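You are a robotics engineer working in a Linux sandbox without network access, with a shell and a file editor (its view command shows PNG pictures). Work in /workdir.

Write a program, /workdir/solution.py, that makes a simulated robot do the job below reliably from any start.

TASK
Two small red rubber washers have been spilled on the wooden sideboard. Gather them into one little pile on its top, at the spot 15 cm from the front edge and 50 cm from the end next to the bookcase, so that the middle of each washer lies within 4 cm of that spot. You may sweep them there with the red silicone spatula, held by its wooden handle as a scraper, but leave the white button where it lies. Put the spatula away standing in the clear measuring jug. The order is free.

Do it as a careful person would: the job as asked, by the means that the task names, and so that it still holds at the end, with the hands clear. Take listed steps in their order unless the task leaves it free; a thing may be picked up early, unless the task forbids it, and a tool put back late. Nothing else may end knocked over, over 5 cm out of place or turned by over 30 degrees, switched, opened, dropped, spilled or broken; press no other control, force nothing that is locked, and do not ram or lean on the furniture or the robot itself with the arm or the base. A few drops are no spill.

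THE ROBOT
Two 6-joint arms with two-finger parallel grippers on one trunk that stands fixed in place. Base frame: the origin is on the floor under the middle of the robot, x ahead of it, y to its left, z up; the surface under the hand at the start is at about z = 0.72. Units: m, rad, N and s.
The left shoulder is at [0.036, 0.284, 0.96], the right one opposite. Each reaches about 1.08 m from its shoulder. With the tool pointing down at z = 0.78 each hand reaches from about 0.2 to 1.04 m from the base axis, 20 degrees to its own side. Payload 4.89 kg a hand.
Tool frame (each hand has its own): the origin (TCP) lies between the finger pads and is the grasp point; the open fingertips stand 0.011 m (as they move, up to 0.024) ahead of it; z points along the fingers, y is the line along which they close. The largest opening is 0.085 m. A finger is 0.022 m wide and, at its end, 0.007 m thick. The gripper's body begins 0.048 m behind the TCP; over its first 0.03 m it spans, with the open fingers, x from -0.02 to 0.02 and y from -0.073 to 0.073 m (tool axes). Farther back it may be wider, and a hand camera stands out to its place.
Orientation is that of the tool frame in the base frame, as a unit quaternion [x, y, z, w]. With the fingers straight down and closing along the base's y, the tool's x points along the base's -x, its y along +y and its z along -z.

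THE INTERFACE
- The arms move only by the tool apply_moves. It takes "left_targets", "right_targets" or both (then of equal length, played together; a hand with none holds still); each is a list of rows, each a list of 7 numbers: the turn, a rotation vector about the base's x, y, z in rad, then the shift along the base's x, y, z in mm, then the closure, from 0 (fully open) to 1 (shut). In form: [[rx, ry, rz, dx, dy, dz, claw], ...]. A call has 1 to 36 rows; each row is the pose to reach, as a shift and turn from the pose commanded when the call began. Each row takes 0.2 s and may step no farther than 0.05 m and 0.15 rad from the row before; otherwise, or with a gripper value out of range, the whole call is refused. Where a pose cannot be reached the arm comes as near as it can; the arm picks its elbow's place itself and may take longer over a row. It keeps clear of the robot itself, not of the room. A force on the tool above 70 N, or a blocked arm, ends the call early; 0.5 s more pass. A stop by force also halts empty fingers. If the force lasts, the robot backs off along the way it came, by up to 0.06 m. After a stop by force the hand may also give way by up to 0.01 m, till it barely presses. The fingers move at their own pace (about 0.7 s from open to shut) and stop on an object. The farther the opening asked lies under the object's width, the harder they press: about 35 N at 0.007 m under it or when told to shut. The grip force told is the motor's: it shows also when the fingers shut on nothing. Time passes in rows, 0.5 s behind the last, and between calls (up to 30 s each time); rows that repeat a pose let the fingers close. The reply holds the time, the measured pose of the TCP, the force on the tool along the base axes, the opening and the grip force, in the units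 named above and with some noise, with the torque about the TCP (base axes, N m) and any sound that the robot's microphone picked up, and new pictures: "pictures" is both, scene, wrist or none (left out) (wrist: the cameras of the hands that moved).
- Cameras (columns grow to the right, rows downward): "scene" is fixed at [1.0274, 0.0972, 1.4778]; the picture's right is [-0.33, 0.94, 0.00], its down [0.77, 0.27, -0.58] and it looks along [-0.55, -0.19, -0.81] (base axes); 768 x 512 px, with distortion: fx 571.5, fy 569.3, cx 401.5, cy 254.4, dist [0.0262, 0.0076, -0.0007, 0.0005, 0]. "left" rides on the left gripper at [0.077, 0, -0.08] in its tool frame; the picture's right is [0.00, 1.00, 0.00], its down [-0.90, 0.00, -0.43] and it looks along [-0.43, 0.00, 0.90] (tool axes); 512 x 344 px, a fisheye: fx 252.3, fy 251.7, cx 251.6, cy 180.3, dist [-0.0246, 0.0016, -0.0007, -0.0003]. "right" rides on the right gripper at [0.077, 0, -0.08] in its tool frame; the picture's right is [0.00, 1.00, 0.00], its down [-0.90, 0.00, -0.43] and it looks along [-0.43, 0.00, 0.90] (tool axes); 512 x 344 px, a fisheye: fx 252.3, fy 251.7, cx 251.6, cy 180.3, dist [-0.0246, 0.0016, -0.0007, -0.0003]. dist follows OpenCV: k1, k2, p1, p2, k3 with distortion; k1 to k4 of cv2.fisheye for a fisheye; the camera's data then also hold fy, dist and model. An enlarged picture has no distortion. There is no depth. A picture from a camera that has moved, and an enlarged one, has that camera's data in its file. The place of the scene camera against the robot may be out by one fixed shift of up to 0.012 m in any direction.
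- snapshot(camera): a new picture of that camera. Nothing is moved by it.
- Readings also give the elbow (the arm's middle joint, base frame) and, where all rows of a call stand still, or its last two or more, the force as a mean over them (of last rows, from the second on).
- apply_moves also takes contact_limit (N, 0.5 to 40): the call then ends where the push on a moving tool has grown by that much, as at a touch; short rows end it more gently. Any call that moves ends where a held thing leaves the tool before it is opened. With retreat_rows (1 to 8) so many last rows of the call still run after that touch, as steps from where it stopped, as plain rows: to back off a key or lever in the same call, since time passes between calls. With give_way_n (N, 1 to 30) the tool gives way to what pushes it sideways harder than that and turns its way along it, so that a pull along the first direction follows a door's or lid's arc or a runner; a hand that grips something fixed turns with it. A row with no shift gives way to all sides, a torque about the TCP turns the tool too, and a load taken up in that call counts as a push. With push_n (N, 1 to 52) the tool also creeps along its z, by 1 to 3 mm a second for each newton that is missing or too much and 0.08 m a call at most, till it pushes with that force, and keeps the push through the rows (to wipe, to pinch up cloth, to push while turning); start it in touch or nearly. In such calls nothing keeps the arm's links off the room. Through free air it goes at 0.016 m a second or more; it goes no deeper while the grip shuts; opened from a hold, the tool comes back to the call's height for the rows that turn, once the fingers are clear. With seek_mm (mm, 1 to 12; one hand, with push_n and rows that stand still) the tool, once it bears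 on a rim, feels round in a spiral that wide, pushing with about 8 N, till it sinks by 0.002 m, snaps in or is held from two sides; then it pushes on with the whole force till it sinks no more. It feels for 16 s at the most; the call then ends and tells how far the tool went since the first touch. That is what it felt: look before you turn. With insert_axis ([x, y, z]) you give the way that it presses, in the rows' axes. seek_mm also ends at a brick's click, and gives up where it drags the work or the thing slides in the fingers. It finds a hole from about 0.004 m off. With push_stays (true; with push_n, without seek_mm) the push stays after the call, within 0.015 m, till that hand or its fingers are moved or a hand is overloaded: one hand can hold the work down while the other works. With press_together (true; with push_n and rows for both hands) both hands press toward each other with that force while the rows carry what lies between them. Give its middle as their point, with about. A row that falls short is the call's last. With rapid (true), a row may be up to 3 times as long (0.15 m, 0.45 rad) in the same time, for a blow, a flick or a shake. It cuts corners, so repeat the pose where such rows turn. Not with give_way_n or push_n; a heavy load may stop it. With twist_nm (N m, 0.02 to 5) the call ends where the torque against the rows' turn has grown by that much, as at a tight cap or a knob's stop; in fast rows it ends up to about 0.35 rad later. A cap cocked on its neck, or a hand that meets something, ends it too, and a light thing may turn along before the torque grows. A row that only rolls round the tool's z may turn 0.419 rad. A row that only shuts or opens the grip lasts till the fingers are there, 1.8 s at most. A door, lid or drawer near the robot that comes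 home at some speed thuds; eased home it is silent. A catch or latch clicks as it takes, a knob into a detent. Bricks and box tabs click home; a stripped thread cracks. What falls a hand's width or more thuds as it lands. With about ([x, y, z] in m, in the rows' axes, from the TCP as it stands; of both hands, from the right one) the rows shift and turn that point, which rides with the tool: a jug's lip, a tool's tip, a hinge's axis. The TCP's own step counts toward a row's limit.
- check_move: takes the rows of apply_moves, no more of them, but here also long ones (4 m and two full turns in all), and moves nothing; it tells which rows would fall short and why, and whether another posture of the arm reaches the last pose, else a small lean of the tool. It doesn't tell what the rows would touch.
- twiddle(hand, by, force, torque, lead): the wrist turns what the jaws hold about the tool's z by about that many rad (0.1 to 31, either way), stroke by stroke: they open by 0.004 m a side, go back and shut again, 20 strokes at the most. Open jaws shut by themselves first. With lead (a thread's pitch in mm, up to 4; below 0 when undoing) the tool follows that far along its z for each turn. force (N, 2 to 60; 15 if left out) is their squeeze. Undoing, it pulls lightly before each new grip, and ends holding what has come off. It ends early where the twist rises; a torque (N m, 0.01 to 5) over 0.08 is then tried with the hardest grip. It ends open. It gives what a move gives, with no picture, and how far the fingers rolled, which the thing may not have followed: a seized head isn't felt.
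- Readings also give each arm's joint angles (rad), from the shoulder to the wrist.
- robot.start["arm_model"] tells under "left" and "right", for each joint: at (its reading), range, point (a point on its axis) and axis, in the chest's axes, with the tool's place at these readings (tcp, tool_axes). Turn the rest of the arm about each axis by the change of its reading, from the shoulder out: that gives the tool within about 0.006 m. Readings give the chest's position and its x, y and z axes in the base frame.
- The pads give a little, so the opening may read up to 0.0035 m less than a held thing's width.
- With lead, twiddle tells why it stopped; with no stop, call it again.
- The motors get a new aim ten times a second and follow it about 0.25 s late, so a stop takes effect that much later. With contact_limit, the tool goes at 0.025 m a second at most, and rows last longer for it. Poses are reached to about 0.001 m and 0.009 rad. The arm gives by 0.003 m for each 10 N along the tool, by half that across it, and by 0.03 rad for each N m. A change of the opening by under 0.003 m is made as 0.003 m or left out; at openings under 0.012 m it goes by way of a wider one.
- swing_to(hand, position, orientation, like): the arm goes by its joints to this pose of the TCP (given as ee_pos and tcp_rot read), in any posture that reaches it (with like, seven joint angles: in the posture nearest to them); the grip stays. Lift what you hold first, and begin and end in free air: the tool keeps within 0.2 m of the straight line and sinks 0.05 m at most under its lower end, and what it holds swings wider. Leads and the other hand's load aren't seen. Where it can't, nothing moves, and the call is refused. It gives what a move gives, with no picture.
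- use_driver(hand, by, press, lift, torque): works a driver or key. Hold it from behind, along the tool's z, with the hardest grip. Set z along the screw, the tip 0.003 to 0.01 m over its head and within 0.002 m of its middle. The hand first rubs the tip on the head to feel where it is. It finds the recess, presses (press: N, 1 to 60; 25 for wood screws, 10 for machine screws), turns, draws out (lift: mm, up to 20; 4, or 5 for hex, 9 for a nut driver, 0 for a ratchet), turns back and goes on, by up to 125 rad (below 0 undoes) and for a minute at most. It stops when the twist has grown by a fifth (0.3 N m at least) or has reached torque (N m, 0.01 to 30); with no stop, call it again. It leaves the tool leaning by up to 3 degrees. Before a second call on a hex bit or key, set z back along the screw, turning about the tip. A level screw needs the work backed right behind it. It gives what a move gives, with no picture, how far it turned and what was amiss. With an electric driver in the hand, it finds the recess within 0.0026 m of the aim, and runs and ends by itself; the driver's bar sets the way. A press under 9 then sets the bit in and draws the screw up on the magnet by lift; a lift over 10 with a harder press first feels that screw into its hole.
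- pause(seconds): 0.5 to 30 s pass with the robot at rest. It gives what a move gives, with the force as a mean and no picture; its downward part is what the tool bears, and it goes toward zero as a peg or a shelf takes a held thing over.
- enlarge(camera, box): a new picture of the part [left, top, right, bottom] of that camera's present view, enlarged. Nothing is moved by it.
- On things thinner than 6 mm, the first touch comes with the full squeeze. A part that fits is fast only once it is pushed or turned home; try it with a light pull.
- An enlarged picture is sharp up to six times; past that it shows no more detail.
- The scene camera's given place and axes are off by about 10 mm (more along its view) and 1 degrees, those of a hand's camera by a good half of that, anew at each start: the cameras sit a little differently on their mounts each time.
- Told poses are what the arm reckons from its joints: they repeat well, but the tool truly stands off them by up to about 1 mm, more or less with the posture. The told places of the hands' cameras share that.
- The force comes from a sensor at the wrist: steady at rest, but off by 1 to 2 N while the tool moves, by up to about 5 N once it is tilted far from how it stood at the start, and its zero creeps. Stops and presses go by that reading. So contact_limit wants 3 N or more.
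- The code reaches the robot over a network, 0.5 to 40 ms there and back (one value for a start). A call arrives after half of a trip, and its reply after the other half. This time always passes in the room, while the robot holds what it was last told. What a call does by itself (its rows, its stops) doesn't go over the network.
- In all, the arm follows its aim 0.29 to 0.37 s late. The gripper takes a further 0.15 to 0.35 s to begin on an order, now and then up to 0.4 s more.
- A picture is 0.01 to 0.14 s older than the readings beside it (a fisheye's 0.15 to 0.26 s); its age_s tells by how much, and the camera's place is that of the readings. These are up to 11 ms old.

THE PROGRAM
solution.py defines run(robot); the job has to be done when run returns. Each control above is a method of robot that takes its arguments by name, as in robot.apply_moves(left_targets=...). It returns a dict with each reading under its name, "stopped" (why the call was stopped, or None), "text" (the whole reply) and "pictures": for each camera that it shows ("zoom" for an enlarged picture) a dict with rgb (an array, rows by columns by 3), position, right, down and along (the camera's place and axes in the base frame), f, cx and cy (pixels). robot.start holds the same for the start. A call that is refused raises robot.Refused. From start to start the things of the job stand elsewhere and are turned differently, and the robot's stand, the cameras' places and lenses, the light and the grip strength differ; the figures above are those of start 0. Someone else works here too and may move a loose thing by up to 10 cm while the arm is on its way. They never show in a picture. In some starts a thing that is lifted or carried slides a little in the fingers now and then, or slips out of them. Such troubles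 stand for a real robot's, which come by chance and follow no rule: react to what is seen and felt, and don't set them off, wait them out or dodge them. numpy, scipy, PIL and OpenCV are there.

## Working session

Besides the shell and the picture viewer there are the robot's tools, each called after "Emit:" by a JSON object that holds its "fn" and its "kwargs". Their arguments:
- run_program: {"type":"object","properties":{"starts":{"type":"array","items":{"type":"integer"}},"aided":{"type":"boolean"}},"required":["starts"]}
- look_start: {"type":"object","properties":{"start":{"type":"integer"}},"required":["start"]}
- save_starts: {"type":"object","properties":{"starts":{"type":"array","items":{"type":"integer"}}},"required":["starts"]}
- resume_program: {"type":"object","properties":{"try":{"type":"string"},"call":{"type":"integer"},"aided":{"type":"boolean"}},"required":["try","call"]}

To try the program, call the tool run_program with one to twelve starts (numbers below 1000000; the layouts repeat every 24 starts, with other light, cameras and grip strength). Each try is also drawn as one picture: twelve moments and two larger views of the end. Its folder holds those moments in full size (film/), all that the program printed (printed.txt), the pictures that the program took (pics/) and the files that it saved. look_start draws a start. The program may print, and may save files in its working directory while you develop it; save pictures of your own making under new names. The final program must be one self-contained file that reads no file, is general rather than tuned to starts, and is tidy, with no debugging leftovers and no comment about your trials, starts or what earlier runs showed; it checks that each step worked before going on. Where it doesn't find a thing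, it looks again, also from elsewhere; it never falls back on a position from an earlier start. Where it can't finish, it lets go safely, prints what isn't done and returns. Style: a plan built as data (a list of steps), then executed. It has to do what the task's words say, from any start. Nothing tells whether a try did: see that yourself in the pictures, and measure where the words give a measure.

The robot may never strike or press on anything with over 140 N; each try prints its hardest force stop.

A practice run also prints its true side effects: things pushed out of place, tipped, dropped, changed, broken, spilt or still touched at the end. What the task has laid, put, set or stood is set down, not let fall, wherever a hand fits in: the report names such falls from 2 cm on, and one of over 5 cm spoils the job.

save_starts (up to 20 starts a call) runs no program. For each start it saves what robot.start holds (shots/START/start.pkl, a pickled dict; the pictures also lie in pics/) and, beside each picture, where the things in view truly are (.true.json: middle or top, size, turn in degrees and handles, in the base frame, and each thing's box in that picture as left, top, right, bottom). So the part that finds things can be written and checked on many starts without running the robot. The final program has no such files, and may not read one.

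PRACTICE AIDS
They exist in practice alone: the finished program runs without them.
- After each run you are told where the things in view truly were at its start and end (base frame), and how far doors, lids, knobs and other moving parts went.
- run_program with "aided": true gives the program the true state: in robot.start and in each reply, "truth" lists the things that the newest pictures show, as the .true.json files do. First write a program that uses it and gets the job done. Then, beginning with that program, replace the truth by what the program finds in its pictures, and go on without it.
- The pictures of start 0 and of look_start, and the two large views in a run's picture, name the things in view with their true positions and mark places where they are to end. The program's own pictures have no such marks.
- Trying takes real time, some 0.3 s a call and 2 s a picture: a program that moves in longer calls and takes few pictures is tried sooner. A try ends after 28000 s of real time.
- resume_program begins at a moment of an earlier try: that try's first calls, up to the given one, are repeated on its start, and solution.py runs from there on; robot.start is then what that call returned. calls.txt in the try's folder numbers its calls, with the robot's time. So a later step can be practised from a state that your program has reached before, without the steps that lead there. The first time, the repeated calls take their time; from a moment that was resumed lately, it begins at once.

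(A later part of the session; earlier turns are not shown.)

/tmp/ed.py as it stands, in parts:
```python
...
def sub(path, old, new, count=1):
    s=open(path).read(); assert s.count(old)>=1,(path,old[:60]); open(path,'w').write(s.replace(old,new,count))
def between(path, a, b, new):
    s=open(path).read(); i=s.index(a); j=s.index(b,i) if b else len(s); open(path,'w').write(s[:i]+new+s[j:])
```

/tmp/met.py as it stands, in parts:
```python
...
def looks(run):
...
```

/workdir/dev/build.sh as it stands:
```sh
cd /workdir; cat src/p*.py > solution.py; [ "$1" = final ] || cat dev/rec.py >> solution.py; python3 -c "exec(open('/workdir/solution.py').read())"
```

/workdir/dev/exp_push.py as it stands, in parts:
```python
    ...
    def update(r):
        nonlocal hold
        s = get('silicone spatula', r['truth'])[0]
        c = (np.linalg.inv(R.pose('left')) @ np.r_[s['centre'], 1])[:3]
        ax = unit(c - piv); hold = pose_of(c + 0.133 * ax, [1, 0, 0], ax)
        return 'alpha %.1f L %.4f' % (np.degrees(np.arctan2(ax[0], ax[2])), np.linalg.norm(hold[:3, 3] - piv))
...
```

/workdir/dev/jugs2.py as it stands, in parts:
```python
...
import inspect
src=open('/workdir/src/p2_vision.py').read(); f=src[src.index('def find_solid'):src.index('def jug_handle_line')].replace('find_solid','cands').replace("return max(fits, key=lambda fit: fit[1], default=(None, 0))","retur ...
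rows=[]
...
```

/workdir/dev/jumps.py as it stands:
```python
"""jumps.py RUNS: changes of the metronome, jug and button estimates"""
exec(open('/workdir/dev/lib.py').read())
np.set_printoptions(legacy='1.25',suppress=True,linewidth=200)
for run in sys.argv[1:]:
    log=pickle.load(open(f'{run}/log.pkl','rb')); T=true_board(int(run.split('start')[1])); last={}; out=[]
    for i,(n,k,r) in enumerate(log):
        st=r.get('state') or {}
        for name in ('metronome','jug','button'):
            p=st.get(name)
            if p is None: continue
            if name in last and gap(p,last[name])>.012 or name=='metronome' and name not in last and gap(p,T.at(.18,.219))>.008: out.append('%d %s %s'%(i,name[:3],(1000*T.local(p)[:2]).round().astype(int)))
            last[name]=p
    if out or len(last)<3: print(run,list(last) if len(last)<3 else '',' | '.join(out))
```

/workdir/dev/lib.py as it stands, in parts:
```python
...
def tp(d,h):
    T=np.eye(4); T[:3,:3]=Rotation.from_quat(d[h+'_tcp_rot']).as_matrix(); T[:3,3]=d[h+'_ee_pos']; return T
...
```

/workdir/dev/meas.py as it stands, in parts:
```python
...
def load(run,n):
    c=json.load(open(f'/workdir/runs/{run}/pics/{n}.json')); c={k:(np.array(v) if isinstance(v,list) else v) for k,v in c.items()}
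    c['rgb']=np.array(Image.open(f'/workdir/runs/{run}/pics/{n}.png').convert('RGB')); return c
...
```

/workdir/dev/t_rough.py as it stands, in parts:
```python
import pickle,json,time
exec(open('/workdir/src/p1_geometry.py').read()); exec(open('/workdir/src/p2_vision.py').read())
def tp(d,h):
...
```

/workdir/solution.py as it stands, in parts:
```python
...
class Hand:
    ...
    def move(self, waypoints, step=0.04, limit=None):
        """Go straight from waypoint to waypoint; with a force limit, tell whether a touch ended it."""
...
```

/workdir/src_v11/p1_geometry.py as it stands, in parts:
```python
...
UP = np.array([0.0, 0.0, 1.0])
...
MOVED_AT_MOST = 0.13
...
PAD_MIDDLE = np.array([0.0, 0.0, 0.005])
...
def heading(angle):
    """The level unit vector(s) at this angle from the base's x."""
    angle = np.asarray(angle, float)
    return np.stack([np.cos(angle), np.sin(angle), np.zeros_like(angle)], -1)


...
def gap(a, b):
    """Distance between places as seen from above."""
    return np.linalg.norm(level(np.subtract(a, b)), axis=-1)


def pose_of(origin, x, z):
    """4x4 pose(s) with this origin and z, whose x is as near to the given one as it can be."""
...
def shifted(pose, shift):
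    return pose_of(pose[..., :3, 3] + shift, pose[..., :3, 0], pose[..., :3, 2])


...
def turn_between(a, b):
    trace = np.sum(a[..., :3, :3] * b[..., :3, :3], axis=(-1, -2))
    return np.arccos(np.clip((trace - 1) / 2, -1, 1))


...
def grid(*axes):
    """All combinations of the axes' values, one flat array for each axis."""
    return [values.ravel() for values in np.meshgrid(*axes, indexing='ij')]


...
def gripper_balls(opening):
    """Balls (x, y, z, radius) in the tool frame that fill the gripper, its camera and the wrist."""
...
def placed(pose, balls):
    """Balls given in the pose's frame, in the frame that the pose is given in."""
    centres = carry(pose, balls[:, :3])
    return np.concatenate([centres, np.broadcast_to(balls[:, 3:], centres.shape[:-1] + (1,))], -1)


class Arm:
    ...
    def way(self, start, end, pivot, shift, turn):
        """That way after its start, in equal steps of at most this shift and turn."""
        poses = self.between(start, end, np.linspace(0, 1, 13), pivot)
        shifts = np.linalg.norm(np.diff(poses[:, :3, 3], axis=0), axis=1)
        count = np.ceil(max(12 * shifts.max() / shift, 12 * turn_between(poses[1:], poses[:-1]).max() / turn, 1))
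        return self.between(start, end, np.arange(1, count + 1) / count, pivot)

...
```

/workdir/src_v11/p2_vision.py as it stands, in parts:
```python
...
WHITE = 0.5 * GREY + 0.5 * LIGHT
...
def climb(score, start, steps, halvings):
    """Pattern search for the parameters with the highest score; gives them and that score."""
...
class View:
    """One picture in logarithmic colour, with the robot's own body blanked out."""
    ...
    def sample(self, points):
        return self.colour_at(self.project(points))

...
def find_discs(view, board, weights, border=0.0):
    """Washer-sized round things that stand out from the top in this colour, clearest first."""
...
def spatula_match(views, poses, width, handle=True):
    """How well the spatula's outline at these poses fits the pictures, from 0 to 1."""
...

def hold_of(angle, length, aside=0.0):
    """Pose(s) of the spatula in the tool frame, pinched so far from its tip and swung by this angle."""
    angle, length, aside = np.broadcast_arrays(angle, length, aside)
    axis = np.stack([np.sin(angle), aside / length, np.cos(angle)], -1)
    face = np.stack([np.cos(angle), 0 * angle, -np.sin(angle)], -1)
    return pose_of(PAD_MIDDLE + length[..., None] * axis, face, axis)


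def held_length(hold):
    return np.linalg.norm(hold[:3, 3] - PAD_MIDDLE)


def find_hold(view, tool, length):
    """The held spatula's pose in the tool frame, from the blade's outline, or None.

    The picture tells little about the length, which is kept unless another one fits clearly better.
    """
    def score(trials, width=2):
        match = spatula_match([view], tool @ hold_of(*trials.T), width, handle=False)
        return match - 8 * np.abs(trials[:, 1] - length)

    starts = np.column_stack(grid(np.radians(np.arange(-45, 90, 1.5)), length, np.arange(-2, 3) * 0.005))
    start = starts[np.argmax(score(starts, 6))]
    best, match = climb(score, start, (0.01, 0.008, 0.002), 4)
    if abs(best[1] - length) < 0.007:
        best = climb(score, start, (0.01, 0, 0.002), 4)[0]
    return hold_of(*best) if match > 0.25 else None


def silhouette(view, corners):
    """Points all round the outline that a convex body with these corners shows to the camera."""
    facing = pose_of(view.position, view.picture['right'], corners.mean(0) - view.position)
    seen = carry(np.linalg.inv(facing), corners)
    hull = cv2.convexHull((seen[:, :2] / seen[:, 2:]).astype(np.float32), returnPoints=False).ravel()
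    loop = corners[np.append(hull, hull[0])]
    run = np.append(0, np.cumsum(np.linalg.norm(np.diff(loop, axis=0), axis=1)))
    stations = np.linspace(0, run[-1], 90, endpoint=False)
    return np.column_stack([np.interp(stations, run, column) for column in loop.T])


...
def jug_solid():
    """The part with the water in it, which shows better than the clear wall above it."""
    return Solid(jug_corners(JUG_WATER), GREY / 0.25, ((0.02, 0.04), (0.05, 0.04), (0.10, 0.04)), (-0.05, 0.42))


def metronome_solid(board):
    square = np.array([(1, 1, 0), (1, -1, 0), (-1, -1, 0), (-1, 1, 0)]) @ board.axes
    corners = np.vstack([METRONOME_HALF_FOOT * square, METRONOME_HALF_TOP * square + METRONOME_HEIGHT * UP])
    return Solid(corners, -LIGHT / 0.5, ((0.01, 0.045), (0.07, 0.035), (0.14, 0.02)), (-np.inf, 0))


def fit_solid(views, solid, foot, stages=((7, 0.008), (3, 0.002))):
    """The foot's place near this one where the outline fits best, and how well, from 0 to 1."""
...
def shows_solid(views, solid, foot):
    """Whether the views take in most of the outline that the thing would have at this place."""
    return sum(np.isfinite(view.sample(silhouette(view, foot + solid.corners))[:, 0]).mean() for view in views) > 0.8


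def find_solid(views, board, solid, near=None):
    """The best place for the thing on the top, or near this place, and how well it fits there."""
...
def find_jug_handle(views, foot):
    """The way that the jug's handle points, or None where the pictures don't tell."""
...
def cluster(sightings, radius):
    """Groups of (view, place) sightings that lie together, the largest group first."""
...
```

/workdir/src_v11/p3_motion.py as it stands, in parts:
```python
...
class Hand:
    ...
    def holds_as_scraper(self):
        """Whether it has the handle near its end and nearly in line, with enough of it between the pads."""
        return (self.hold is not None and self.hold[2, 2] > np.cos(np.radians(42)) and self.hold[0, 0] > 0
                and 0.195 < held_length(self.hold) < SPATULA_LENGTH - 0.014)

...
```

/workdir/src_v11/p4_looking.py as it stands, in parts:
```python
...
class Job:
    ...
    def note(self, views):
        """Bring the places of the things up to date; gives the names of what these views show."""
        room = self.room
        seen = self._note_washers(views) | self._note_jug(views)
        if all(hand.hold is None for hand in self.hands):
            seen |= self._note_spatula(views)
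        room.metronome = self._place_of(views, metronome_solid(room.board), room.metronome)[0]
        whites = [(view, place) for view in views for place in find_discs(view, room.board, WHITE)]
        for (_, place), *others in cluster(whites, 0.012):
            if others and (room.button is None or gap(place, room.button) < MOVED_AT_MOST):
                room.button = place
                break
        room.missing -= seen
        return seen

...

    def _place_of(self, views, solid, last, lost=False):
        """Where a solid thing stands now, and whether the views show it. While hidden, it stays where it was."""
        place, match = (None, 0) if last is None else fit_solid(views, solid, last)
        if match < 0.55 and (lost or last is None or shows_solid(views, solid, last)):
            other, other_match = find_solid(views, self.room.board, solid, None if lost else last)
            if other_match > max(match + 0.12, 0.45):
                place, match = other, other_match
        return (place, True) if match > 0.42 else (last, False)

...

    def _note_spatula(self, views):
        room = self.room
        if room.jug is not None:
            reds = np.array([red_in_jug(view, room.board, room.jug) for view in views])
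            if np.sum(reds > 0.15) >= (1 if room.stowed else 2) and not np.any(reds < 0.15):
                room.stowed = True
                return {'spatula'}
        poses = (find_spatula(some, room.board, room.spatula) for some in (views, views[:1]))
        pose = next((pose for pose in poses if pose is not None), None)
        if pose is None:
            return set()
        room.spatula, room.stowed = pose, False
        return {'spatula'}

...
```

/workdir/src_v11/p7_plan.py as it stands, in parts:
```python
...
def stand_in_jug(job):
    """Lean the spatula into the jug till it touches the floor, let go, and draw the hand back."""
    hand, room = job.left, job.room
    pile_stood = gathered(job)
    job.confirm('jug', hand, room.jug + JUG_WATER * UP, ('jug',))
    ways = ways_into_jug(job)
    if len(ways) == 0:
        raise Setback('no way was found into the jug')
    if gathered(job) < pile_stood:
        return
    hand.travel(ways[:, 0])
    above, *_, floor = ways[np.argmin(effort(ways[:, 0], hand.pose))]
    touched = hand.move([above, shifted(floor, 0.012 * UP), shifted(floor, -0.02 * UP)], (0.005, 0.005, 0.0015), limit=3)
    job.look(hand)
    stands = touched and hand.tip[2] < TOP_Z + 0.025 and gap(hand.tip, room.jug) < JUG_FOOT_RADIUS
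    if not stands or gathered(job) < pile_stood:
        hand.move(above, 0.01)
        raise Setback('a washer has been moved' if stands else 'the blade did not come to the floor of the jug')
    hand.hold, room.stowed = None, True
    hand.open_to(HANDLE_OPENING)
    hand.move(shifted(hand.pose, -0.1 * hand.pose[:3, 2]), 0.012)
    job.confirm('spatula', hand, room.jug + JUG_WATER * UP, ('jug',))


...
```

```bash
cd /workdir && cat > /tmp/met2.py <<'E'
import sys
args=sys.argv[1:]; sys.argv=sys.argv[:1]
src=open('/tmp/met.py').read().split("if __name__")[0]; exec(src)
rng=np.random.default_rng(0); rows=[]
for run in args:
    G,b,log=looks(run); S=metronome_solid(b); V=[View(*x) for x in G[0][1]]
    p0,m0=find_solid(V,b,S)
    for i,g in G[1::4]:
        V=[View(*x) for x in g]
        vis=[np.isfinite(v.sample(silhouette(v,p0+S.corners))[:,0]).mean() for v in V]
        p,m=fit_solid(V,S,p0,((3,.001),))
        o,mo=find_solid(V,b,S,p0)
        a=rng.uniform(0,6.28); q=p0+.07*heading(a)
        _,mq=fit_solid(V,S,q,((3,.001),))
        rows.append((*vis,m,mo,0 if o is None else gap(o,p0),mq))
pickle.dump(rows,open('/tmp/met_%s.pkl'%args[0],'wb'))
E
(OMP_NUM_THREADS=1 python3 /tmp/met2.py $(cd runs; ls -d 036_*) &  OMP_NUM_THREADS=1 python3 /tmp/met2.py $(cd runs; ls -d 035_*); wait)
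python3 - <<'E'
import pickle,glob,numpy as np
np.set_printoptions(precision=2,suppress=True,linewidth=200)
R=np.vstack([pickle.load(open(f,'rb')) for f in glob.glob('/tmp/met_03*.pkl')]); print(len(R))
for nm,s in (('both',(R[:,0]>.6)&(R[:,1]>.6)),('hand only',(R[:,0]>.6)&(R[:,1]<=.6)),('scene only',(R[:,0]<=.6)&(R[:,1]>.6)),('none',(R[:,0]<=.6)&(R[:,1]<=.6))):
    r=R[s]
    if len(r)==0: continue
    q=(0,5,25,50,75,95,100)
    print(nm,len(r),'\n true m',np.percentile(r[:,2],q),'\n wrong-place m',np.percentile(r[:,5],q))
    far=r[r[:,4]>.02]; print(' other far',len(far), np.percentile(far[:,3],q) if len(far) else '', np.percentile(far[:,3]-far[:,2],q) if len(far) else '')
E
```

```text
231
both 21 
 true m [0.33 0.35 0.4  0.48 0.54 0.64 0.65] 
 wrong-place m [-0.02  0.    0.04  0.08  0.11  0.17  0.38]
 other far 4 [0.22 0.22 0.23 0.3  0.39 0.43 0.44] [-0.15 -0.14 -0.12 -0.05  0.02  0.02  0.02]
hand only 31 
 true m [0.39 0.42 0.47 0.54 0.61 0.7  0.75] 
 wrong-place m [-0.01  0.02  0.05  0.09  0.14  0.25  0.35]
 other far 5 [0.19 0.19 0.2  0.29 0.3  0.34 0.35] [-0.37 -0.35 -0.26 -0.25 -0.23 -0.18 -0.16]
scene only 79 
 true m [0.19 0.33 0.45 0.53 0.62 0.67 0.72] 
 wrong-place m [-0.03 -0.    0.03  0.06  0.1   0.16  0.26]
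 other far 21 [0.12 0.17 0.28 0.38 0.53 0.6  0.65] [-0.28 -0.25 -0.14 -0.04  0.05  0.14  0.22]
none 100 
 true m [-0.02  0.    0.04  0.3   0.48  0.68  0.84] 
 wrong-place m [-0.05 -0.    0.    0.02  0.08  0.19  0.32]
 other far 36 [0.03 0.05 0.07 0.12 0.2  0.32 0.44] [-0.44 -0.4  -0.2  -0.15 -0.03  0.06  0.07]
```

```bash
cd /workdir && python3 dev/jumps.py runs/035_* runs/036_* | cut -c1-260; cat dev/rolls.py; cat dev/ed.py
```

```text
runs/035_start156  20 met [185 237] | 34 met [184 221]
runs/035_start158  20 met [197 217] | 35 met [186 221] | 109 met [178 236] | 119 met [183 220] | 147 met [199 216]
runs/035_start159  188 met [182 236]
runs/035_start160  127 jug [711 170] | 133 jug [703 158]
runs/035_start161  20 met [218 221] | 35 met [184 223] | 56 met [221 220] | 59 met [185 223] | 92 met [218 220]
runs/035_start164  182 met [196 218] | 187 met [180 223]
runs/035_start165  54 met [221 220] | 68 met [184 222] | 104 met [217 221] | 117 met [184 222] | 193 met [227 221]
runs/035_start166  49 met [207 223] | 73 met [179 219] | 85 met [213 220] | 91 met [183 219] | 97 met [214 220] | 103 met [182 219] | 115 met [207 220] | 118 met [183 219] | 127 met [204 222] | 130 met [222 223] | 133 met [183 220]
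runs/036_start169  30 met [193 225] | 50 met [180 223]
runs/036_start171  159 met [213 217] | 162 met [183 221]
runs/036_start173  71 met [225 224] | 75 met [255 217] | 95 met [183 227] | 163 met [176 241] | 166 met [176 222] | 169 met [179 244] | 181 met [220 226] | 186 met [185 232] | 189 met [225 225]
runs/036_start174  45 met [184 221]
runs/036_start176  206 met [200 217] | 229 met [187 219]
runs/036_start179  37 met [201 218] | 45 met [183 220]
"""rolls.py RUNS: roll of the scraper about its handle in each hand picture"""
exec(open('/workdir/dev/lib.py').read())
def rolled(H,a):
    a=np.asarray(a); R=pose_of(np.zeros(3),heading(a),UP); return H@R
for run in sys.argv[1:]:
    log=pickle.load(open(f'{run}/log.pkl','rb')); d={}; out=[]
    for i,(n,k,r) in enumerate(log):
        d.update(r)
        if n!='snapshot' or k['camera']!='left' or not r.get('pictures'): continue
        H=r['state']['holds'][0]
        if H is None or H[2,2]<.7: out.append('|') if out and out[-1]!='|' else 0; continue
        if i+2<len(log) and log[i+2][2]['state']['holds'][0] is not None: H=log[i+2][2]['state']['holds'][0]
        p=dict(r['pictures']['left']); p['rgb']=cv2.imdecode(p['rgb'],1); T=tp(d,'left')
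        v=View('left',p,r['state']['errors'],placed(T,gripper_balls(.017))); A=np.radians(np.arange(-90,91,3.))
        m=spatula_match([v],T@rolled(H,A),3,handle=False); m0=spatula_match([v],(T@H)[None],2,handle=False)[0]
        out.append('%d:w%.1f,r%d,%.2f/%.2f'%(i,1000*d['left_grip_width'],round(np.degrees(A[m.argmax()])),m.max(),m0))
    if len(sys.argv)==2: print(run,' '.join(out))
    else:
        o=[x for x in out if x!='|']; R=np.array([int(x.split(',')[1][1:]) for x in o]); W=np.array([float(x.split(',')[0].split('w')[1]) for x in o]); M=np.array([float(x.split('/')[1]) for x in o])
        if len(o): print(run[5:],'r%d..%d w%.1f..%.1f m%.2f..%.2f'%(R.min(),R.max(),W.min(),W.max(),M.min(),M.max()),end='\n' if int(run.split('start')[1])%2 else ' | ')
import re
def sub(path, old, new, count=1):
    s=open(path).read(); assert s.count(old)>=1,(path,old[:60]); open(path,'w').write(s.replace(old,new,count))
def between(path, a, b, new):
    s=open(path).read(); i=s.index(a); j=s.index(b,i) if b else len(s); open(path,'w').write(s[:i]+new+s[j:])
```

```bash
cd /workdir && cat dev/mock.py; cat dev/mockall.sh; cat dev/lib.py | head -30
```

```text
"""Kinematic stand-in for the robot, with perception replaced by the truth: tests the planners."""
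exec(open('/workdir/dev/lib.py').read())
import traceback,os
TRACE=os.environ.get('TRACE')
JUGS={16:((0.831,-0.041),-28),17:((1.007,0.058),-152),18:((1.06,0.243),144),23:((0.936,0.154),34)}
class Fake:
    class Refused(Exception): pass
    def __init__(s,n,seed=None):
        s.start=pickle.load(open(f'/workdir/shots/{n}/start.pkl','rb')); s.d={k:v for k,v in s.start.items() if k!='pictures'}
        tr=truth(n); g=lambda k:[t for t in tr if t['name']==k]; s.board=b=true_board(n); f=lambda p,h=0:np.array([p[0],p[1],.72+h])
        s.washers={i:f(t['centre'],.002) for i,t in enumerate(g('tap washer'))}; s.button=f(g('coat button')[0]['centre'],.002); s.metronome=f(g('metronome')[0]['centre'])
        j=(g('water jug')[0]['top'],g('water jug')[0]['yaw']) if g('water jug') else JUGS[n]; s.jug,s.jug_handle=f(j[0]),np.radians(j[1])
        t=g('silicone spatula')[0]; a=np.radians(t['yaw']); s.spatula=lying(f(t['centre'])+(.133-BLADE_MIDDLE)*heading(a),a)
        s.pose={h:tp(s.d,h) for h in HANDS}; s.held=None; s.stowed=False; s.clock=s.hold_time=s.risk=0; s.t0=time.process_time(); s.calls=0; s.looks=0; s.events=[]; s.by=Counter(); s.rng=np.random.default_rng(seed or 0)
        if seed:
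            what=s.rng.choice(['spatula','jug','w0','w1'])
            for _ in range(200):
                sh=s.rng.uniform(.04,.1)*heading(s.rng.uniform(0,7)); R=Room(); R.board=b; R.surveyed=True
                for k in('button','metronome','jug','jug_handle','spatula'): setattr(R,k,getattr(s,k))
                R.washers=dict(s.washers)
                if what=='spatula': new=turned(shifted(s.spatula,sh),s.rng.uniform(-.4,.4)); B=placed(new,spatula_balls()); ig='spatula'
                elif what=='jug': new=s.jug+sh; B=np.array([[*(new+.02*UP),.05],[*(new+.08*UP+.06*heading(s.jug_handle)),.05]]); ig='jug'
                else: ig=int(what[1]); new=s.washers[ig]+sh; B=np.array([[*new,.012]])
                if R.clearances(B,(ig,'sideboard')).min()>.005 and (b.inset(B[:,:3])-B[:,3]).min()>.01 and (what!='jug' or gap(new,b.at(*SPOT))>.11):
                    if ig in(0,1): s.washers[ig]=new
                    else: setattr(s,what,new)
                    s.events.append(f'moved {what} {(b.axes@sh)[:2].round(2)}'); break
    def apply_moves(s,contact_limit=None,**k):
        (key,rows),=k.items(); h=key[:-8]; A=s.pose[h]; stopped=None; prev=np.zeros(6); s.calls+=1; s.tick(.5+time.process_time()-s.t0); assert len(rows)<=36
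        for r in np.array(rows):
            if np.linalg.norm(r[3:6]-prev[3:])>50 or (Rotation.from_rotvec(r[:3])*Rotation.from_rotvec(prev[:3]).inv()).magnitude()>.15: raise s.Refused('step')
            prev=r[:6]; T=np.eye(4); T[:3,:3]=Rotation.from_rotvec(r[:3]).as_matrix()@A[:3,:3]; T[:3,3]=A[:3,3]+r[3:6]/1000; s.tick(.2)
            if s.held and s.held[0]==h:
                S=T@s.held[1]; old=s.spatula
                if abs(S[2,2])>.8 and s.board.inset(S[:3,3])>0:
                    floor=.72+(JUG_FLOOR if gap(S[:3,3],s.jug)<.04 else 0)
                    if S[2,3]<floor-1e-5: assert contact_limit,'rammed'; T[2,3]+=floor-S[2,3]; S=T@s.held[1]; stopped='touch'
                    if S[2,3]<.723 and gap(S[:3,3],old[:3,3])>1e-4 and abs(unit(level(S[:3,3]-old[:3,3]))@S[:3,0])>.5:
                        e=unit(level(S[:3,3]-old[:3,3]))
                        for i in (0,1):
                            w=s.washers[i]; a=(w-S[:3,3])@e
                            if 0<a<.0155 and abs(np.cross(e,w-S[:3,3])[2])<.028: s.washers[i]=w+(.0155-a)*(e+np.cross(UP,e)*s.rng.normal(0,.2))+e*(s.rng.random()<.03)*.018
                            o=s.washers[1-i]-s.washers[i]
                            if np.linalg.norm(o)<.024: s.washers[1-i]=s.washers[i]+.024*unit(o)
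                s.spatula=S
            s.pose[h]=T
            if stopped: break
        c=rows[-1][6]; w=.085*(1-c)
        if c==1:
            if not s.held:
                H=np.linalg.inv(s.pose[h])@s.spatula; tw=np.arcsin(H[1,2])
                if abs(tw)>.05: p=carry(s.pose[h],PAD_MIDDLE[None])[0]; L=gap(p,s.spatula[:3,3]); ax=unit(level(s.spatula[:3,2]-H[1,2]*s.pose[h][:3,1])); s.spatula=lying(p+(L-BLADE_MIDDLE)*ax,azimuth(ax)); s.events.append('tw%.0f'%np.degrees(tw))
                H=np.linalg.inv(s.pose[h])@s.spatula; s.held=(h,H); s.events.append(f'{h[0]}:a{np.degrees(np.arctan2(H[0,2],H[2,2])):.0f},L{np.linalg.norm(H[:3,3]-PAD_MIDDLE):.3f}')
            w=.017 if np.linalg.norm(s.held[1][:3,3])>.1 else .054
        elif s.held and s.held[0]==h:
            s.held=None; s.stowed=abs(s.spatula[2,2])>.8
            s.events.append('jug' if s.stowed else 'laid %s %.0f'%(s.board.local(s.spatula[:3,3])[:2].round(2),np.degrees(np.arctan2(s.spatula[:3,2]@s.board.along,s.spatula[:3,2]@s.board.backward))))
        s.d.update({h+'_ee_pos':s.pose[h][:3,3].copy(),h+'_tcp_rot':Rotation.from_matrix(s.pose[h][:3,:3]).as_quat(),h+'_grip_width':w,'stopped':stopped})
        s.t0=time.process_time(); return dict(s.d)
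    def tick(s,dt):
        s.clock+=dt
        if s.held:
            R=Room(); R.board=s.board; R.metronome=s.metronome; R.jug=s.jug; s.hold_time+=dt
            if TRACE and R.exposure(s.spatula)>.3 and gap(s.spatula[:3,3],s.jug)>.04: print('   %.1f dt%.1f e%.2f'%(s.clock,dt,R.exposure(s.spatula)),(1000*s.board.local(s.spatula[:3,3])).round().astype(int),(s.board.axes@s.spatula[:3,2]).round(2),(s.board.axes@s.spatula[:3,0]).round(1),file=sys.stderr)
            if gap(s.spatula[:3,3],s.jug)>.04: e=dt*R.exposure(s.spatula); s.risk+=e; s.by[next((f.name for f in traceback.extract_stack()[::-1] if f.name in('stand_in_jug','look_at','travel','sweep','pick_up','lay_down')),'?')[:4]+('J' if any(f.name=='stand_in_jug' for f in traceback.extract_stack()) else '')]+=e
def _note(job,views):
    s,r=job.robot,job.room; s.looks+=1; s.tick(1.5)
    for k in('button','metronome','jug','jug_handle'): setattr(r,k,getattr(s,k))
    r.washers={i:w+level(s.rng.normal(0,.001,3)) for i,w in s.washers.items()}; r.stowed=s.stowed; r.missing=set()
    if not s.held: r.spatula=s.spatula if s.stowed else turned(shifted(s.spatula,level(s.rng.normal(0,.001,3))),s.rng.normal(0,.005))
    return {0,1,'jug','spatula'}
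Job.view=lambda job,*a:job
Job.note=_note
find_hold=lambda job,tool,L:job.robot.held[1]
rough_sideboard=lambda v:v[0].robot.board
find_end=fit_edges=lambda v,b:b
calibrate=lambda *a:None
_sb=set_blade_down
def set_blade_down(hand,blade):
    f=sys._getframe(1); st=f.f_locals['stroke'].style
    hand.job.robot.events.append('%d%s%s'%(round(np.degrees(st.tilt)),'fb'[int(st.face<0)],'*'*int(st.behind<.025))); return _sb(hand,blade)
if __name__=='__main__':
    import io
    for a in sys.argv[1:]:
        n,seed=(list(map(int,a.split(':')))+[None])[:2]; F=Fake(n,seed); t=time.time(); out=io.StringIO()
        try:
            with contextlib.redirect_stdout(out): run(F)
        except Exception: print([(f.name,f.lineno) for f in traceback.extract_tb(sys.exc_info()[2])],repr(sys.exc_info()[1]))
        msgs=Counter(l for l in out.getvalue().splitlines() if not l.startswith('Done'))
        print(a,'%.0fs hold %.0f risk %.0f'%(F.clock,F.hold_time,F.risk),' '.join('%s%.1f'%x for x in F.by.items() if x[1]>.5),'cpu %.0f|'%(time.time()-t),' '.join(F.events),'|',[round(1000*gap(w,F.board.at(*SPOT))) for w in F.washers.values()],dict(msgs) or '',flush=True)
cd /workdir; export OMP_NUM_THREADS=1; (python3 dev/mock.py $(seq 0 11 | sed "s/$/$1/") > /tmp/m1a.txt &  python3 dev/mock.py $(seq 12 23 | sed "s/$/$1/") > /tmp/m1b.txt; wait); cat /tmp/m1a.txt /tmp/m1b.txt | sed 's/|.*L0.22[0-9]/|/' | cut -c1-${2:-170}
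import pickle,json,time,glob,sys
DEBUG=0
for _f in sorted(glob.glob('/workdir/src/p*.py')): exec(compile(open(_f).read(),_f,'exec'))
def tp(d,h):
    T=np.eye(4); T[:3,:3]=Rotation.from_quat(d[h+'_tcp_rot']).as_matrix(); T[:3,3]=d[h+'_ee_pos']; return T
def truth(s):
    T={}
    for c in ['scene','left','right']:
        for t in json.load(open(f'/workdir/shots/{s%24}/pics/000_{c}.true.json'))['things']: T[(t['name'],tuple(t.get('centre',t.get('top'))))]=t
    return list(T.values())
def true_board(s):
    m=[t for t in truth(s) if t['name']=='metronome'][0]; a=np.radians(m['yaw']); U=-heading(a); V=np.array([U[1],-U[0],0])
    return Sideboard(np.array(m['centre'][:2]+[0.72])-0.18*U-0.219*V,V,0.445)
def load_log(run):
    log=pickle.load(open(f'/workdir/runs/{run}/log.pkl','rb'))
    for _,_,r in log:
        for p in r['pictures'].values(): p['rgb']=cv2.imdecode(p['rgb'],cv2.IMREAD_COLOR)
    return log
def views_of(log,errors):
    out=[]; d={}
    for i,(n,k,r) in enumerate(log):
        d.update(r)
        if r['pictures']:
            body=np.vstack([Arm(h,log[0][2]).balls(tp(d,h),d[h+'_grip_width']) for h in HANDS])
            for c,p in r['pictures'].items():
                v=View(c,p,errors,body); v.call=i; v.reply=dict(d); out.append(v)
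    return out
def new_errors(): return {c:np.zeros(6) for c in('left','right','scene')}
def all_truth(log):
    T={}
```

```bash
cd /workdir && python3 - <<'E'
exec(open('dev/ed.py').read())
between('src/p2_vision.py','def hold_of(','def held_length','''def hold_of(angle, length, aside=0.0, roll=0.0):
    """Pose(s) of the spatula in the tool frame: pinched so far from its tip, swung, and rolled about its handle."""
    angle, length, aside, roll = np.broadcast_arrays(angle, length, aside, roll)
    axis = np.stack([np.sin(angle), aside / length, np.cos(angle)], -1)
    face = np.stack([np.cos(angle), np.tan(roll), -np.sin(angle)], -1)
    return pose_of(PAD_MIDDLE + length[..., None] * axis, face, axis)


''')
between('src/p2_vision.py','def find_hold(','def silhouette','''def find_hold(view, tool, length):
    """The held spatula's pose in the tool frame, from the blade's outline, or None.

    The picture tells little about the length, which is kept unless another one fits clearly better.
    """
    def score(trials, width=2):
        match = spatula_match([view], tool @ hold_of(*trials.T), width, handle=False)
        return match - 8 * np.abs(trials[:, 1] - length) - 0.1 * np.abs(trials[:, 3])

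    angles, rolls = np.radians(np.arange(-45, 90, 1.5)), np.radians(np.arange(-60, 61, 30))
    starts = np.column_stack(grid(angles, length, np.arange(-2, 3) * 0.005, rolls))
    start = starts[np.argmax(score(starts, 6))]
    best, match = climb(score, start, (0.01, 0.008, 0.002, 0.1), 4)
    if abs(best[1] - length) < 0.007:
        best = climb(score, start, (0.01, 0, 0.002, 0.1), 4)[0]
    return hold_of(*best) if match > 0.25 else None


''')
sub('src/p4_looking.py',"""        room.metronome = self._place_of(views, metronome_solid(room.board), room.metronome)[0]
        whites = [(view, place) for view in views for place in find_discs(view, room.board, WHITE)]
        for (_, place), *others in cluster(whites, 0.012):
            if others and (room.button is None or gap(place, room.button) < MOVED_AT_MOST):
                room.button = place
                break
""","""        self._note_metronome(views)
        self._note_button(views)
""")
between('src/p4_looking.py','    def _place_of(','    def _note_spatula','''    def _note_button(self, views):
        room = self.room
        whites = [(view, place) for view in views for place in find_discs(view, room.board, WHITE)]
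        for (_, place), *others in cluster(whites, 0.012):
            if others and (room.button is None or gap(place, room.button) < MOVED_AT_MOST):
                room.button = place
                break

    def _note_metronome(self, views):
        """It keeps the place that it was first found at, until the views show that place empty."""
        room, solid, last = self.room, metronome_solid(self.room.board), self.room.metronome
        if last is None or shows_solid(views, solid, last) and fit_solid(views, solid, last, [(3, 0.001)])[1] < 0.18:
            place, match = find_solid(views, room.board, solid, last)
            if match > 0.45:
                room.metronome = place

    def _note_jug(self, views):
        """While the jug is hidden, it is taken to stand where it stood."""
        room, solid, last = self.room, jug_solid(), self.room.jug
        lost = 'jug' in room.missing
        place, match = (None, 0) if last is None else fit_solid(views, solid, last)
        if match < 0.55 and (lost or shows_solid(views, solid, last)):
            other, other_match = find_solid(views, room.board, solid, None if lost else last)
            if other_match > max(match + 0.12, 0.45):
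                place, match = other, other_match
        if match < 0.42:
            return set()
        if room.jug_handle is None or gap(place, last) > 0.015:
            room.jug_handle = find_jug_handle(views, place)
        room.jug = place
        return {'jug'}

''')
E
sed -n 36,49p src/p2_vision.py
cat > dev/holds.py <<'E'
"""holds.py RUNS: the hold as find_hold now gives it in each hand picture"""
exec(open('/workdir/dev/lib.py').read())
for run in sys.argv[1:]:
    log=pickle.load(open(f'{run}/log.pkl','rb')); d={}; out=[]; D=[]; t=0
    for i,(n,k,r) in enumerate(log):
        d.update(r)
        if n!='snapshot' or k['camera']!='left' or not r.get('pictures'): continue
        H0=r['state']['holds'][0]
        if H0 is None or H0[2,2]<.7: out.append('|') if out and out[-1]!='|' else 0; continue
        p=dict(r['pictures']['left']); p['rgb']=cv2.imdecode(p['rgb'],1); T=tp(d,'left')
        v=View('left',p,r['state']['errors'],placed(T,gripper_balls(.017)))
        t0=time.process_time(); H=find_hold(v,T,held_length(H0)); t=max(t,time.process_time()-t0)
        H1=log[i+2][2]['state']['holds'][0] if i+2<len(log) else None
        if H is None: out.append('X'); continue
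        out.append('%d'%round(np.degrees(np.arcsin(H[1,0]))))
        if H1 is not None: D.append(1000*np.abs(H[:3,3]-H1[:3,3]))
    print(run[5:],' '.join(out),'tip diff max',np.max(D,0).round(1),'t%.2f'%t)
E
(OMP_NUM_THREADS=1 python3 dev/holds.py runs/036_* > /tmp/h1 &  OMP_NUM_THREADS=1 python3 dev/holds.py runs/035_* >/tmp/h2; wait); cat /tmp/h1 /tmp/h2
```

```text
def climb(score, start, steps, halvings):
    """Pattern search for the parameters with the highest score; gives them and that score."""
    moves = np.array(sorted(itertools.product((-1, 0, 1), repeat=len(steps)), key=np.count_nonzero))
    best = np.asarray(start, float)
    for halving in range(halvings + 1):
        for _ in range(8):
            trials = best + moves * np.multiply(steps, 0.5 ** halving)
            scores = score(trials)
            best = trials[np.argmax(scores)]
            if np.argmax(scores) == 0:
                break
    return best, scores.max()
036_start168 2 | 0 0 0 -1 -1 0 1 1 0 0 1 0 0 1 0 1 0 0 0 1 | tip diff max [0.2 0.1 0.1] t0.29
036_start169 1 0 8 8 8 0 | 4 4 4 3 4 5 5 4 4 4 4 3 4 3 4 4 X | tip diff max [1.4 1.2 0.6] t0.24
036_start170 -22 -26 -29 -30 -29 -30 -30 -33 -33 -34 -36 -38 -38 -38 -39 X X X -48 X X -51 X X X -51 -52 -52 -54 -52 -53 -53 -54 -53 -56 | -4 -3 -3 -3 -3 -4 -1 -2 -2 -1 -1 -1 0 1 0 0 0 -1 0 0 0 X | tip diff max [18.9 20.6  2.7] t0.25
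036_start171 -4 -2 -3 -3 -3 -3 -3 -2 0 -4 -3 -1 -2 -3 0 0 -1 -3 -1 -3 0 -1 -1 -1 -3 0 -1 0 0 0 -1 0 0 -1 0 0 0 0 0 1 X | tip diff max [1.5 0.4 0.8] t0.19
036_start172 3 3 3 3 3 3 3 2 3 2 3 2 3 1 1 1 1 0 0 0 1 0 1 0 0 0 0 0 X | tip diff max [0.2 0.2 0.2] t0.18
036_start173 -1 0 0 0 0 1 0 0 0 0 2 3 0 0 0 | 0 0 -1 0 0 0 -1 0 0 0 0 0 0 0 0 1 0 0 2 0 1 0 1 X | tip diff max [2.8 0.2 1.4] t0.24
036_start174 0 -1 | 0 -3 -2 -2 -3 2 0 0 1 | 0 -2 0 -5 0 -1 0 0 | tip diff max [0.2 0.7 0.1] t0.24
036_start175 -3 -3 -3 -3 -3 -3 -2 -2 -1 -1 -1 0 -1 0 0 0 -1 0 0 | tip diff max [0.7 0.4 0.4] t0.21
036_start176 0 0 0 0 0 0 1 0 -1 -1 -1 0 -1 -1 4 3 4 3 4 4 4 | 4 4 5 4 1 | -1 | -3 | -1 X | tip diff max [0.5 0.5 0.4] t0.29
036_start177 -4 -2 -3 -1 -3 -3 -3 -2 -2 -1 -1 0 -1 -2 -1 0 -1 -1 0 X | tip diff max [0.5 0.2 0.3] t0.31
036_start178 0 0 0 0 0 0 1 0 1 0 1 1 1 1 X | tip diff max [0.9 0.4 7.3] t0.27
036_start179 0 0 1 0 1 1 0 0 1 1 0 0 0 0 0 1 0 1 1 1 0 1 X | tip diff max [0.3 0.1 0.1] t0.26
035_start156 0 -1 0 0 0 0 1 | 1 2 2 3 1 1 1 1 0 1 0 0 0 0 0 0 0 0 -1 0 0 0 0 X | tip diff max [0.2 0.5 0.1] t0.29
035_start157 0 0 -1 -1 -1 0 0 0 0 0 -5 0 0 0 0 0 0 0 0 0 0 1 2 0 0 0 1 0 0 0 0 0 1 0 0 0 1 1 0 0 1 0 1 0 | 1 X | tip diff max [2.3 0.9 0.6] t0.24
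035_start158 -3 -3 -2 -2 -3 -3 -3 -3 -3 -4 -3 -3 -2 -3 -2 -3 -1 -2 -1 -1 -2 -2 -3 -2 -2 -1 -1 -1 -1 0 0 -1 X | tip diff max [0.6 0.4 0.3] t0.21
035_start159 0 1 0 1 1 0 0 0 2 1 0 0 0 0 1 0 0 1 0 1 1 1 0 1 0 1 0 0 0 0 1 0 | 6 X | tip diff max [1.2 5.5 0.6] t0.18
035_start160 -3 -2 -2 -2 -1 -1 -1 -1 0 -1 -1 -2 0 0 0 0 0 | tip diff max [0.4 0.2 0.2] t0.19
035_start161 -1 0 -1 -1 0 -1 0 0 0 0 0 0 0 0 0 0 0 0 0 0 0 X | tip diff max [0.2 0.1 0.1] t0.23Traceback (most recent call last):
  File "/workdir/dev/holds.py", line 17, in <module>
    print(run[5:],' '.join(out),'tip diff max',np.max(D,0).round(1),'t%.2f'%t)
                                               ~~~~~~^^^^^
    return _wrapreduction(a, np.maximum, 'max', axis, None, out,
                          keepdims=keepdims, initial=initial, where=where)
    return ufunc.reduce(obj, axis, dtype, out, **passkwargs)
           ~~~~~~~~~~~~^^^^^^^^^^^^^^^^^^^^^^^^^^^^^^^^^^^^^
ValueError: zero-size array to reduction operation maximum which has no identity
```

```bash
cd /workdir && python3 - <<'E'
exec(open('dev/ed.py').read())
sub('src/p3_motion.py',"""        return (self.hold is not None and self.hold[2, 2] > np.cos(np.radians(42)) and self.hold[0, 0] > 0
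""","""        return (self.hold is not None and turn_between(self.hold, np.eye(4)) < np.radians(44)
""")
sub('dev/mock.py',"find_hold=lambda job,tool,L:job.robot.held[1]","""def find_hold(job,tool,L):
    s=job.robot; s.seen=getattr(s,'seen',0)+1
    if os.environ.get('ROLL') and s.seen==4: s.held=(s.held[0],s.held[1]@pose_of(np.zeros(3),heading(np.radians(float(os.environ['ROLL']))),UP)); s.events.append('ROLL')
    return s.held[1]""")
E
(ROLL=40 sh dev/mockall.sh "" 400 | grep -o '^[0-9]* [0-9]*s\|ROLL.*' | paste - - | sed 's/-6[fb]\** //g' | cut -c1-170)
```

```text
0 225s	1 255s
2 311s	3 329s
4 273s	5 306s
6 233s	7 227s
8 256s	9 234s
10 226s	11 214s
12 233s	13 317s
14 282s	15 284s
16 200s	17 249s
18 287s	19 273s
20 247s	21 251s
22 347s	23 244s
```

```bash
cd /workdir && f(){ cat /tmp/m1a.txt /tmp/m1b.txt | sed 's/ hold.*ROLL//; s/-6[fb]\** //g' | cut -c1-150; }; f; ROLL=-45 sh dev/mockall.sh "" 10 >/dev/null; f
```

```text
0 225s laid [0.42 0.18] -9 l:a27,L0.222 jug | [16, 16] 
1 255s laid [0.74 0.14] -36 l:a27,L0.221 jug | [17, 21] 
2 311s laid [0.53 0.14] 36 l:a27,L0.221 jug | [18, 13] 
3 329s laid [0.59 0.14] -36 l:a27,L0.221 jug | [15, 26] 
4 273s laid [0.67 0.14] -36 l:a27,L0.223 jug | [16, 13] 
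5 306s laid [0.61 0.14] 36 l:a27,L0.221 jug | [16, 12] 
6 233s laid [0.54 0.14] -36 l:a27,L0.222 jug | [16, 12] 
7 227s laid [0.57 0.18] 0 l:a27,L0.222 jug | [16, 13] 
8 256s laid [0.71 0.18] 9 l:a27,L0.221 jug | [16, 9] 
9 234s laid [0.61 0.14] 36 l:a27,L0.221 jug | [11, 15] 
10 226s laid [0.66 0.18] 9 l:a27,L0.223 jug | [16, 8] 
11 214s laid [0.64 0.14] -36 l:a27,L0.222 jug | [17, 15] 
12 233s laid [0.58 0.14] 36 l:a27,L0.222 jug | [13, 19] 
13 317s laid [0.61 0.14] 36 l:a27,L0.222 jug | [14, 11] 
14 282s laid [0.64 0.14] -36 l:a27,L0.222 jug | [16, 16] 
15 284s laid [0.58 0.14] 36 l:a27,L0.221 jug | [16, 9] 
16 200s laid [0.63 0.14] 36 l:a27,L0.222 jug | [19, 16] 
17 249s laid [0.61 0.14] 36 l:a27,L0.221 jug | [16, 15] 
18 287s laid [0.62 0.14] -36 l:a27,L0.222 jug | [12, 17] 
19 273s laid [0.48 0.14] 36 l:a27,L0.221 jug | [16, 8] 
20 247s laid [0.61 0.14] 36 l:a27,L0.221 jug | [14, 13] 
21 251s laid [0.52 0.14] -36 l:a27,L0.221 jug | [11, 13] 
22 347s laid [0.59 0.14] -36 l:a27,L0.221 jug | [8, 25] 
23 244s laid [0.48 0.14] 36 l:a27,L0.221 3f jug | [18, 13] 
0 215s laid [0.39 0.14] -36 l:a27,L0.222 jug | [16, 16] 
1 247s laid [0.34 0.14] -36 l:a27,L0.221 jug | [17, 21] 
2 319s laid [0.42 0.14] -36 l:a27,L0.223 jug | [18, 13] 
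3 324s laid [0.34 0.14] -36 l:a27,L0.221 jug | [15, 26] 
4 267s laid [0.27 0.14] -36 l:a27,L0.223 jug | [16, 13] 
5 300s laid [0.34 0.14] -36 l:a27,L0.221 jug | [16, 12] 
6 202s laid [0.42 0.14] -36 l:a27,L0.222 jug | [8, 16] 
7 217s laid [0.44 0.14] -36 l:a27,L0.222 jug | [16, 13] 
8 246s laid [0.44 0.14] -36 l:a27,L0.222 jug | [16, 9] 
9 213s laid [0.39 0.14] -36 l:a27,L0.222 jug | [16, 13] 
10 218s laid [0.44 0.14] -36 l:a27,L0.222 jug | [16, 8] 
11 209s laid [0.34 0.14] -36 l:a27,L0.222 jug | [17, 15] 
12 234s laid [0.32 0.14] -36 l:a27,L0.222 jug | [14, 11] 
13 314s laid [0.37 0.14] -36 l:a27,L0.222 jug | [14, 11] 
14 277s laid [0.44 0.14] -36 l:a27,L0.222 jug | [16, 16] 
15 278s laid [0.32 0.14] -36 l:a27,L0.223 jug | [16, 9] 
16 196s laid [0.42 0.14] -36 l:a27,L0.222 jug | [19, 16] 
17 253s laid [0.39 0.14] -36 l:a27,L0.222 jug | [16, 15] 
18 282s laid [0.48 0.17] -18 l:a27,L0.222 jug | [12, 17] 
19 279s laid [0.42 0.14] -36 l:a27,L0.222 jug | [16, 8] 
20 254s laid [0.39 0.14] -36 l:a27,L0.222 jug | [14, 13] 
21 253s laid [0.57 0.14] -36 l:a27,L0.221 jug | [11, 13] {'Trying to sweep the washers together at the spot: a call was refused: step.': 1}
22 343s laid [0.34 0.14] -36 l:a27,L0.221 jug | [8, 25] 
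23 253s laid [0.39 0.14] -36 l:a27,L0.222 3f jug | [18, 13] 
```

```bash
cd /workdir && sed "s/raise s.Refused('step')/print(np.array(rows).round(2),[f.name for f in traceback.extract_stack()][-8:],file=sys.stderr); raise s.Refused('step')/" dev/mock.py > /tmp/mk.py && ROLL=-45 python3 /tmp/mk.py 21 2>&1 | cut -c1-200 | head -50
```

```text
[[-1.2000e-01  1.1000e-01 -0.0000e+00  3.1800e+00 -1.8800e+00  4.6200e+00
   1.0000e+00]
 [-1.8000e-01  1.8000e-01  0.0000e+00  6.3800e+00 -3.9400e+00  9.4300e+00
   1.0000e+00]
 [-1.9000e-01  2.2000e-01  0.0000e+00  9.6200e+00 -6.1700e+00  1.4470e+01
   1.0000e+00]
 [-1.7000e-01  2.4000e-01  0.0000e+00  1.2940e+01 -8.5300e+00  1.9750e+01
   1.0000e+00]
 [-1.3000e-01  2.4000e-01  0.0000e+00  1.6380e+01 -1.1030e+01  2.5270e+01
   1.0000e+00]
 [-7.0000e-02  2.3000e-01 -0.0000e+00  1.9960e+01 -1.3640e+01  3.1000e+01
   1.0000e+00]
 [-0.0000e+00  2.2000e-01 -1.0000e-02  2.3700e+01 -1.6390e+01  3.6950e+01
   1.0000e+00]
 [ 8.0000e-02  1.9000e-01 -2.0000e-02  2.7610e+01 -1.9270e+01  4.3110e+01
   1.0000e+00]
 [ 1.6000e-01  1.7000e-01 -3.0000e-02  3.1730e+01 -2.2280e+01  4.9460e+01
   1.0000e+00]
 [ 2.5000e-01  1.4000e-01 -4.0000e-02  3.6060e+01 -2.5450e+01  5.5990e+01
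   1.0000e+00]
 [ 3.4000e-01  1.1000e-01 -6.0000e-02  4.0630e+01 -2.8770e+01  6.2690e+01
   1.0000e+00]
 [ 4.4000e-01  8.0000e-02 -8.0000e-02  4.5450e+01 -3.2250e+01  6.9530e+01
   1.0000e+00]
 [ 5.4000e-01  4.0000e-02 -1.1000e-01  5.0530e+01 -3.5900e+01  7.6510e+01
   1.0000e+00]
 [ 6.3000e-01  1.0000e-02 -1.4000e-01  5.5900e+01 -3.9740e+01  8.3590e+01
   1.0000e+00]
 [ 7.3000e-01 -3.0000e-02 -1.8000e-01  6.1550e+01 -4.3760e+01  9.0760e+01
   1.0000e+00]
 [ 8.3000e-01 -7.0000e-02 -2.2000e-01  6.7510e+01 -4.7980e+01  9.7970e+01
   1.0000e+00]
 [ 9.3000e-01 -1.1000e-01 -2.6000e-01  7.3770e+01 -5.2390e+01  1.0520e+02
   1.0000e+00]
 [ 1.0300e+00 -1.6000e-01 -3.1000e-01  8.0350e+01 -5.7000e+01  1.1241e+02
   1.0000e+00]
 [ 1.1300e+00 -2.0000e-01 -3.7000e-01  8.7230e+01 -6.1820e+01  1.1957e+02
   1.0000e+00]
 [ 1.2300e+00 -2.5000e-01 -4.3000e-01  9.4420e+01 -6.6830e+01  1.2663e+02
   1.0000e+00]
 [ 1.3200e+00 -3.0000e-01 -4.9000e-01  1.0189e+02 -7.2040e+01  1.3355e+02
   1.0000e+00]
 [ 1.4100e+00 -3.6000e-01 -5.6000e-01  1.0964e+02 -7.7430e+01  1.4030e+02
   1.0000e+00]
 [ 1.4900e+00 -4.1000e-01 -6.4000e-01  1.1765e+02 -8.2990e+01  1.4684e+02
   1.0000e+00]
 [ 1.5700e+00 -4.8000e-01 -7.1000e-01  1.2590e+02 -8.8720e+01  1.5313e+02
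   1.0000e+00]
 [ 1.6500e+00 -5.4000e-01 -8.0000e-01  1.3435e+02 -9.4590e+01  1.5915e+02
   1.0000e+00]
```

```bash
cd /workdir && python3 - <<'E'
exec(open('dev/ed.py').read())
sub('src/p1_geometry.py',"""        poses = self.between(start, end, np.linspace(0, 1, 13), pivot)
        shifts = np.linalg.norm(np.diff(poses[:, :3, 3], axis=0), axis=1)
        count = np.ceil(max(12 * shifts.max() / shift, 12 * turn_between(poses[1:], poses[:-1]).max() / turn, 1))
""","""        poses = self.between(start, end, np.linspace(0, 1, 41), pivot)
        shifts = np.linalg.norm(np.diff(poses[:, :3, 3], axis=0), axis=1)
        count = np.ceil(max(40 * shifts.max() / shift, 40 * turn_between(poses[1:], poses[:-1]).max() / turn, 1))
""")
sub('src/p7_plan.py',"""    touched = hand.move([above, shifted(floor, 0.012 * UP), shifted(floor, -0.02 * UP)], (0.005, 0.005, 0.0015), limit=3)
""","""    descent = [above, shifted(floor, 0.012 * UP), shifted(floor, -0.02 * UP)]
    touched = hand.move(descent, (0.005, 0.005, 0.0015), limit=3)
""")
E
ROLL=-45 python3 dev/mock.py 21 | cut -c1-250; sh dev/mockall.sh "" 400 | sed 's/-6[fb]\** //g; s/ hold.*cpu/ cpu/' | cut -c1-120; sh dev/build.sh final; awk 'length>120{print FILENAME": "FNR": "length}' solution.py
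python3 - <<'E'
import ast,re,collections
s=open('/workdir/solution.py').read(); t=ast.parse(s)
words=collections.Counter(re.findall(r'[A-Za-z_]\w*',s))
defs=set()
for n in ast.walk(t):
    if isinstance(n,(ast.FunctionDef,ast.ClassDef)): defs.add(n.name)
    if isinstance(n,ast.Name) and isinstance(n.ctx,ast.Store): defs.add(n.id)
    if isinstance(n,ast.alias): defs.add(n.name.split('.')[-1] if not n.asname else n.asname)
print('once:',[d for d in defs if words[d]==1])
for f in ast.walk(t):
    if isinstance(f,ast.FunctionDef):
        st={n.id for n in ast.walk(f) if isinstance(n,ast.Name) and isinstance(n.ctx,ast.Store)}|{a.arg for a in f.args.args}
        ld={n.id for n in ast.walk(f) if isinstance(n,ast.Name) and isinstance(n.ctx,ast.Load)}
        if st-ld-{'_','self'}: print(f.name,st-ld-{'_','self'})
E
```

```text
21 253s hold 173 risk 5 trav3.4 swee0.7 travJ0.6 cpu 4| l:a90,L0.122 laid [0.66 0.17] -18 l:a27,L0.223 -6f ROLL laid [0.57 0.14] -36 l:a27,L0.221 -6f -6f jug | [11, 13] 
0 190s cpu 11| jug | [13, 12] 
1 226s cpu 8| jug | [12, 16] 
2 248s cpu 4| jug | [8, 16] 
3 273s cpu 5| jug | [15, 15] 
4 229s cpu 3| jug | [19, 12] 
5 267s cpu 4| jug | [16, 13] 
6 188s cpu 4| jug | [17, 12] 
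7 187s cpu 5| jug | [16, 13] 
8 202s cpu 5| jug | [8, 16] 
9 213s cpu 5| jug | [15, 13] 
10 186s cpu 2| jug | [16, 8] 
11 173s cpu 3| jug | [18, 16] 
12 206s cpu 4| jug | [16, 17] 
13 279s cpu 5| jug | [13, 19] 
14 268s cpu 7| jug | [17, 15] 
15 230s cpu 4| jug | [14, 10] 
16 198s cpu 3| jug | [16, 12] 
17 210s cpu 3| jug | [16, 14] 
18 254s cpu 3| jug | [16, 12] 
19 245s cpu 4| jug | [16, 15] 
20 226s cpu 3| jug | [15, 13] 
21 199s cpu 3| jug | [16, 12] 
22 303s cpu 5| jug | [15, 15] 
23 228s cpu 4| jug | [12, 13] 
once: []
```

```bash
cd /workdir && rm -rf src_v12 && cp -r src src_v12 && sh dev/build.sh
```

```text
(no output)
```

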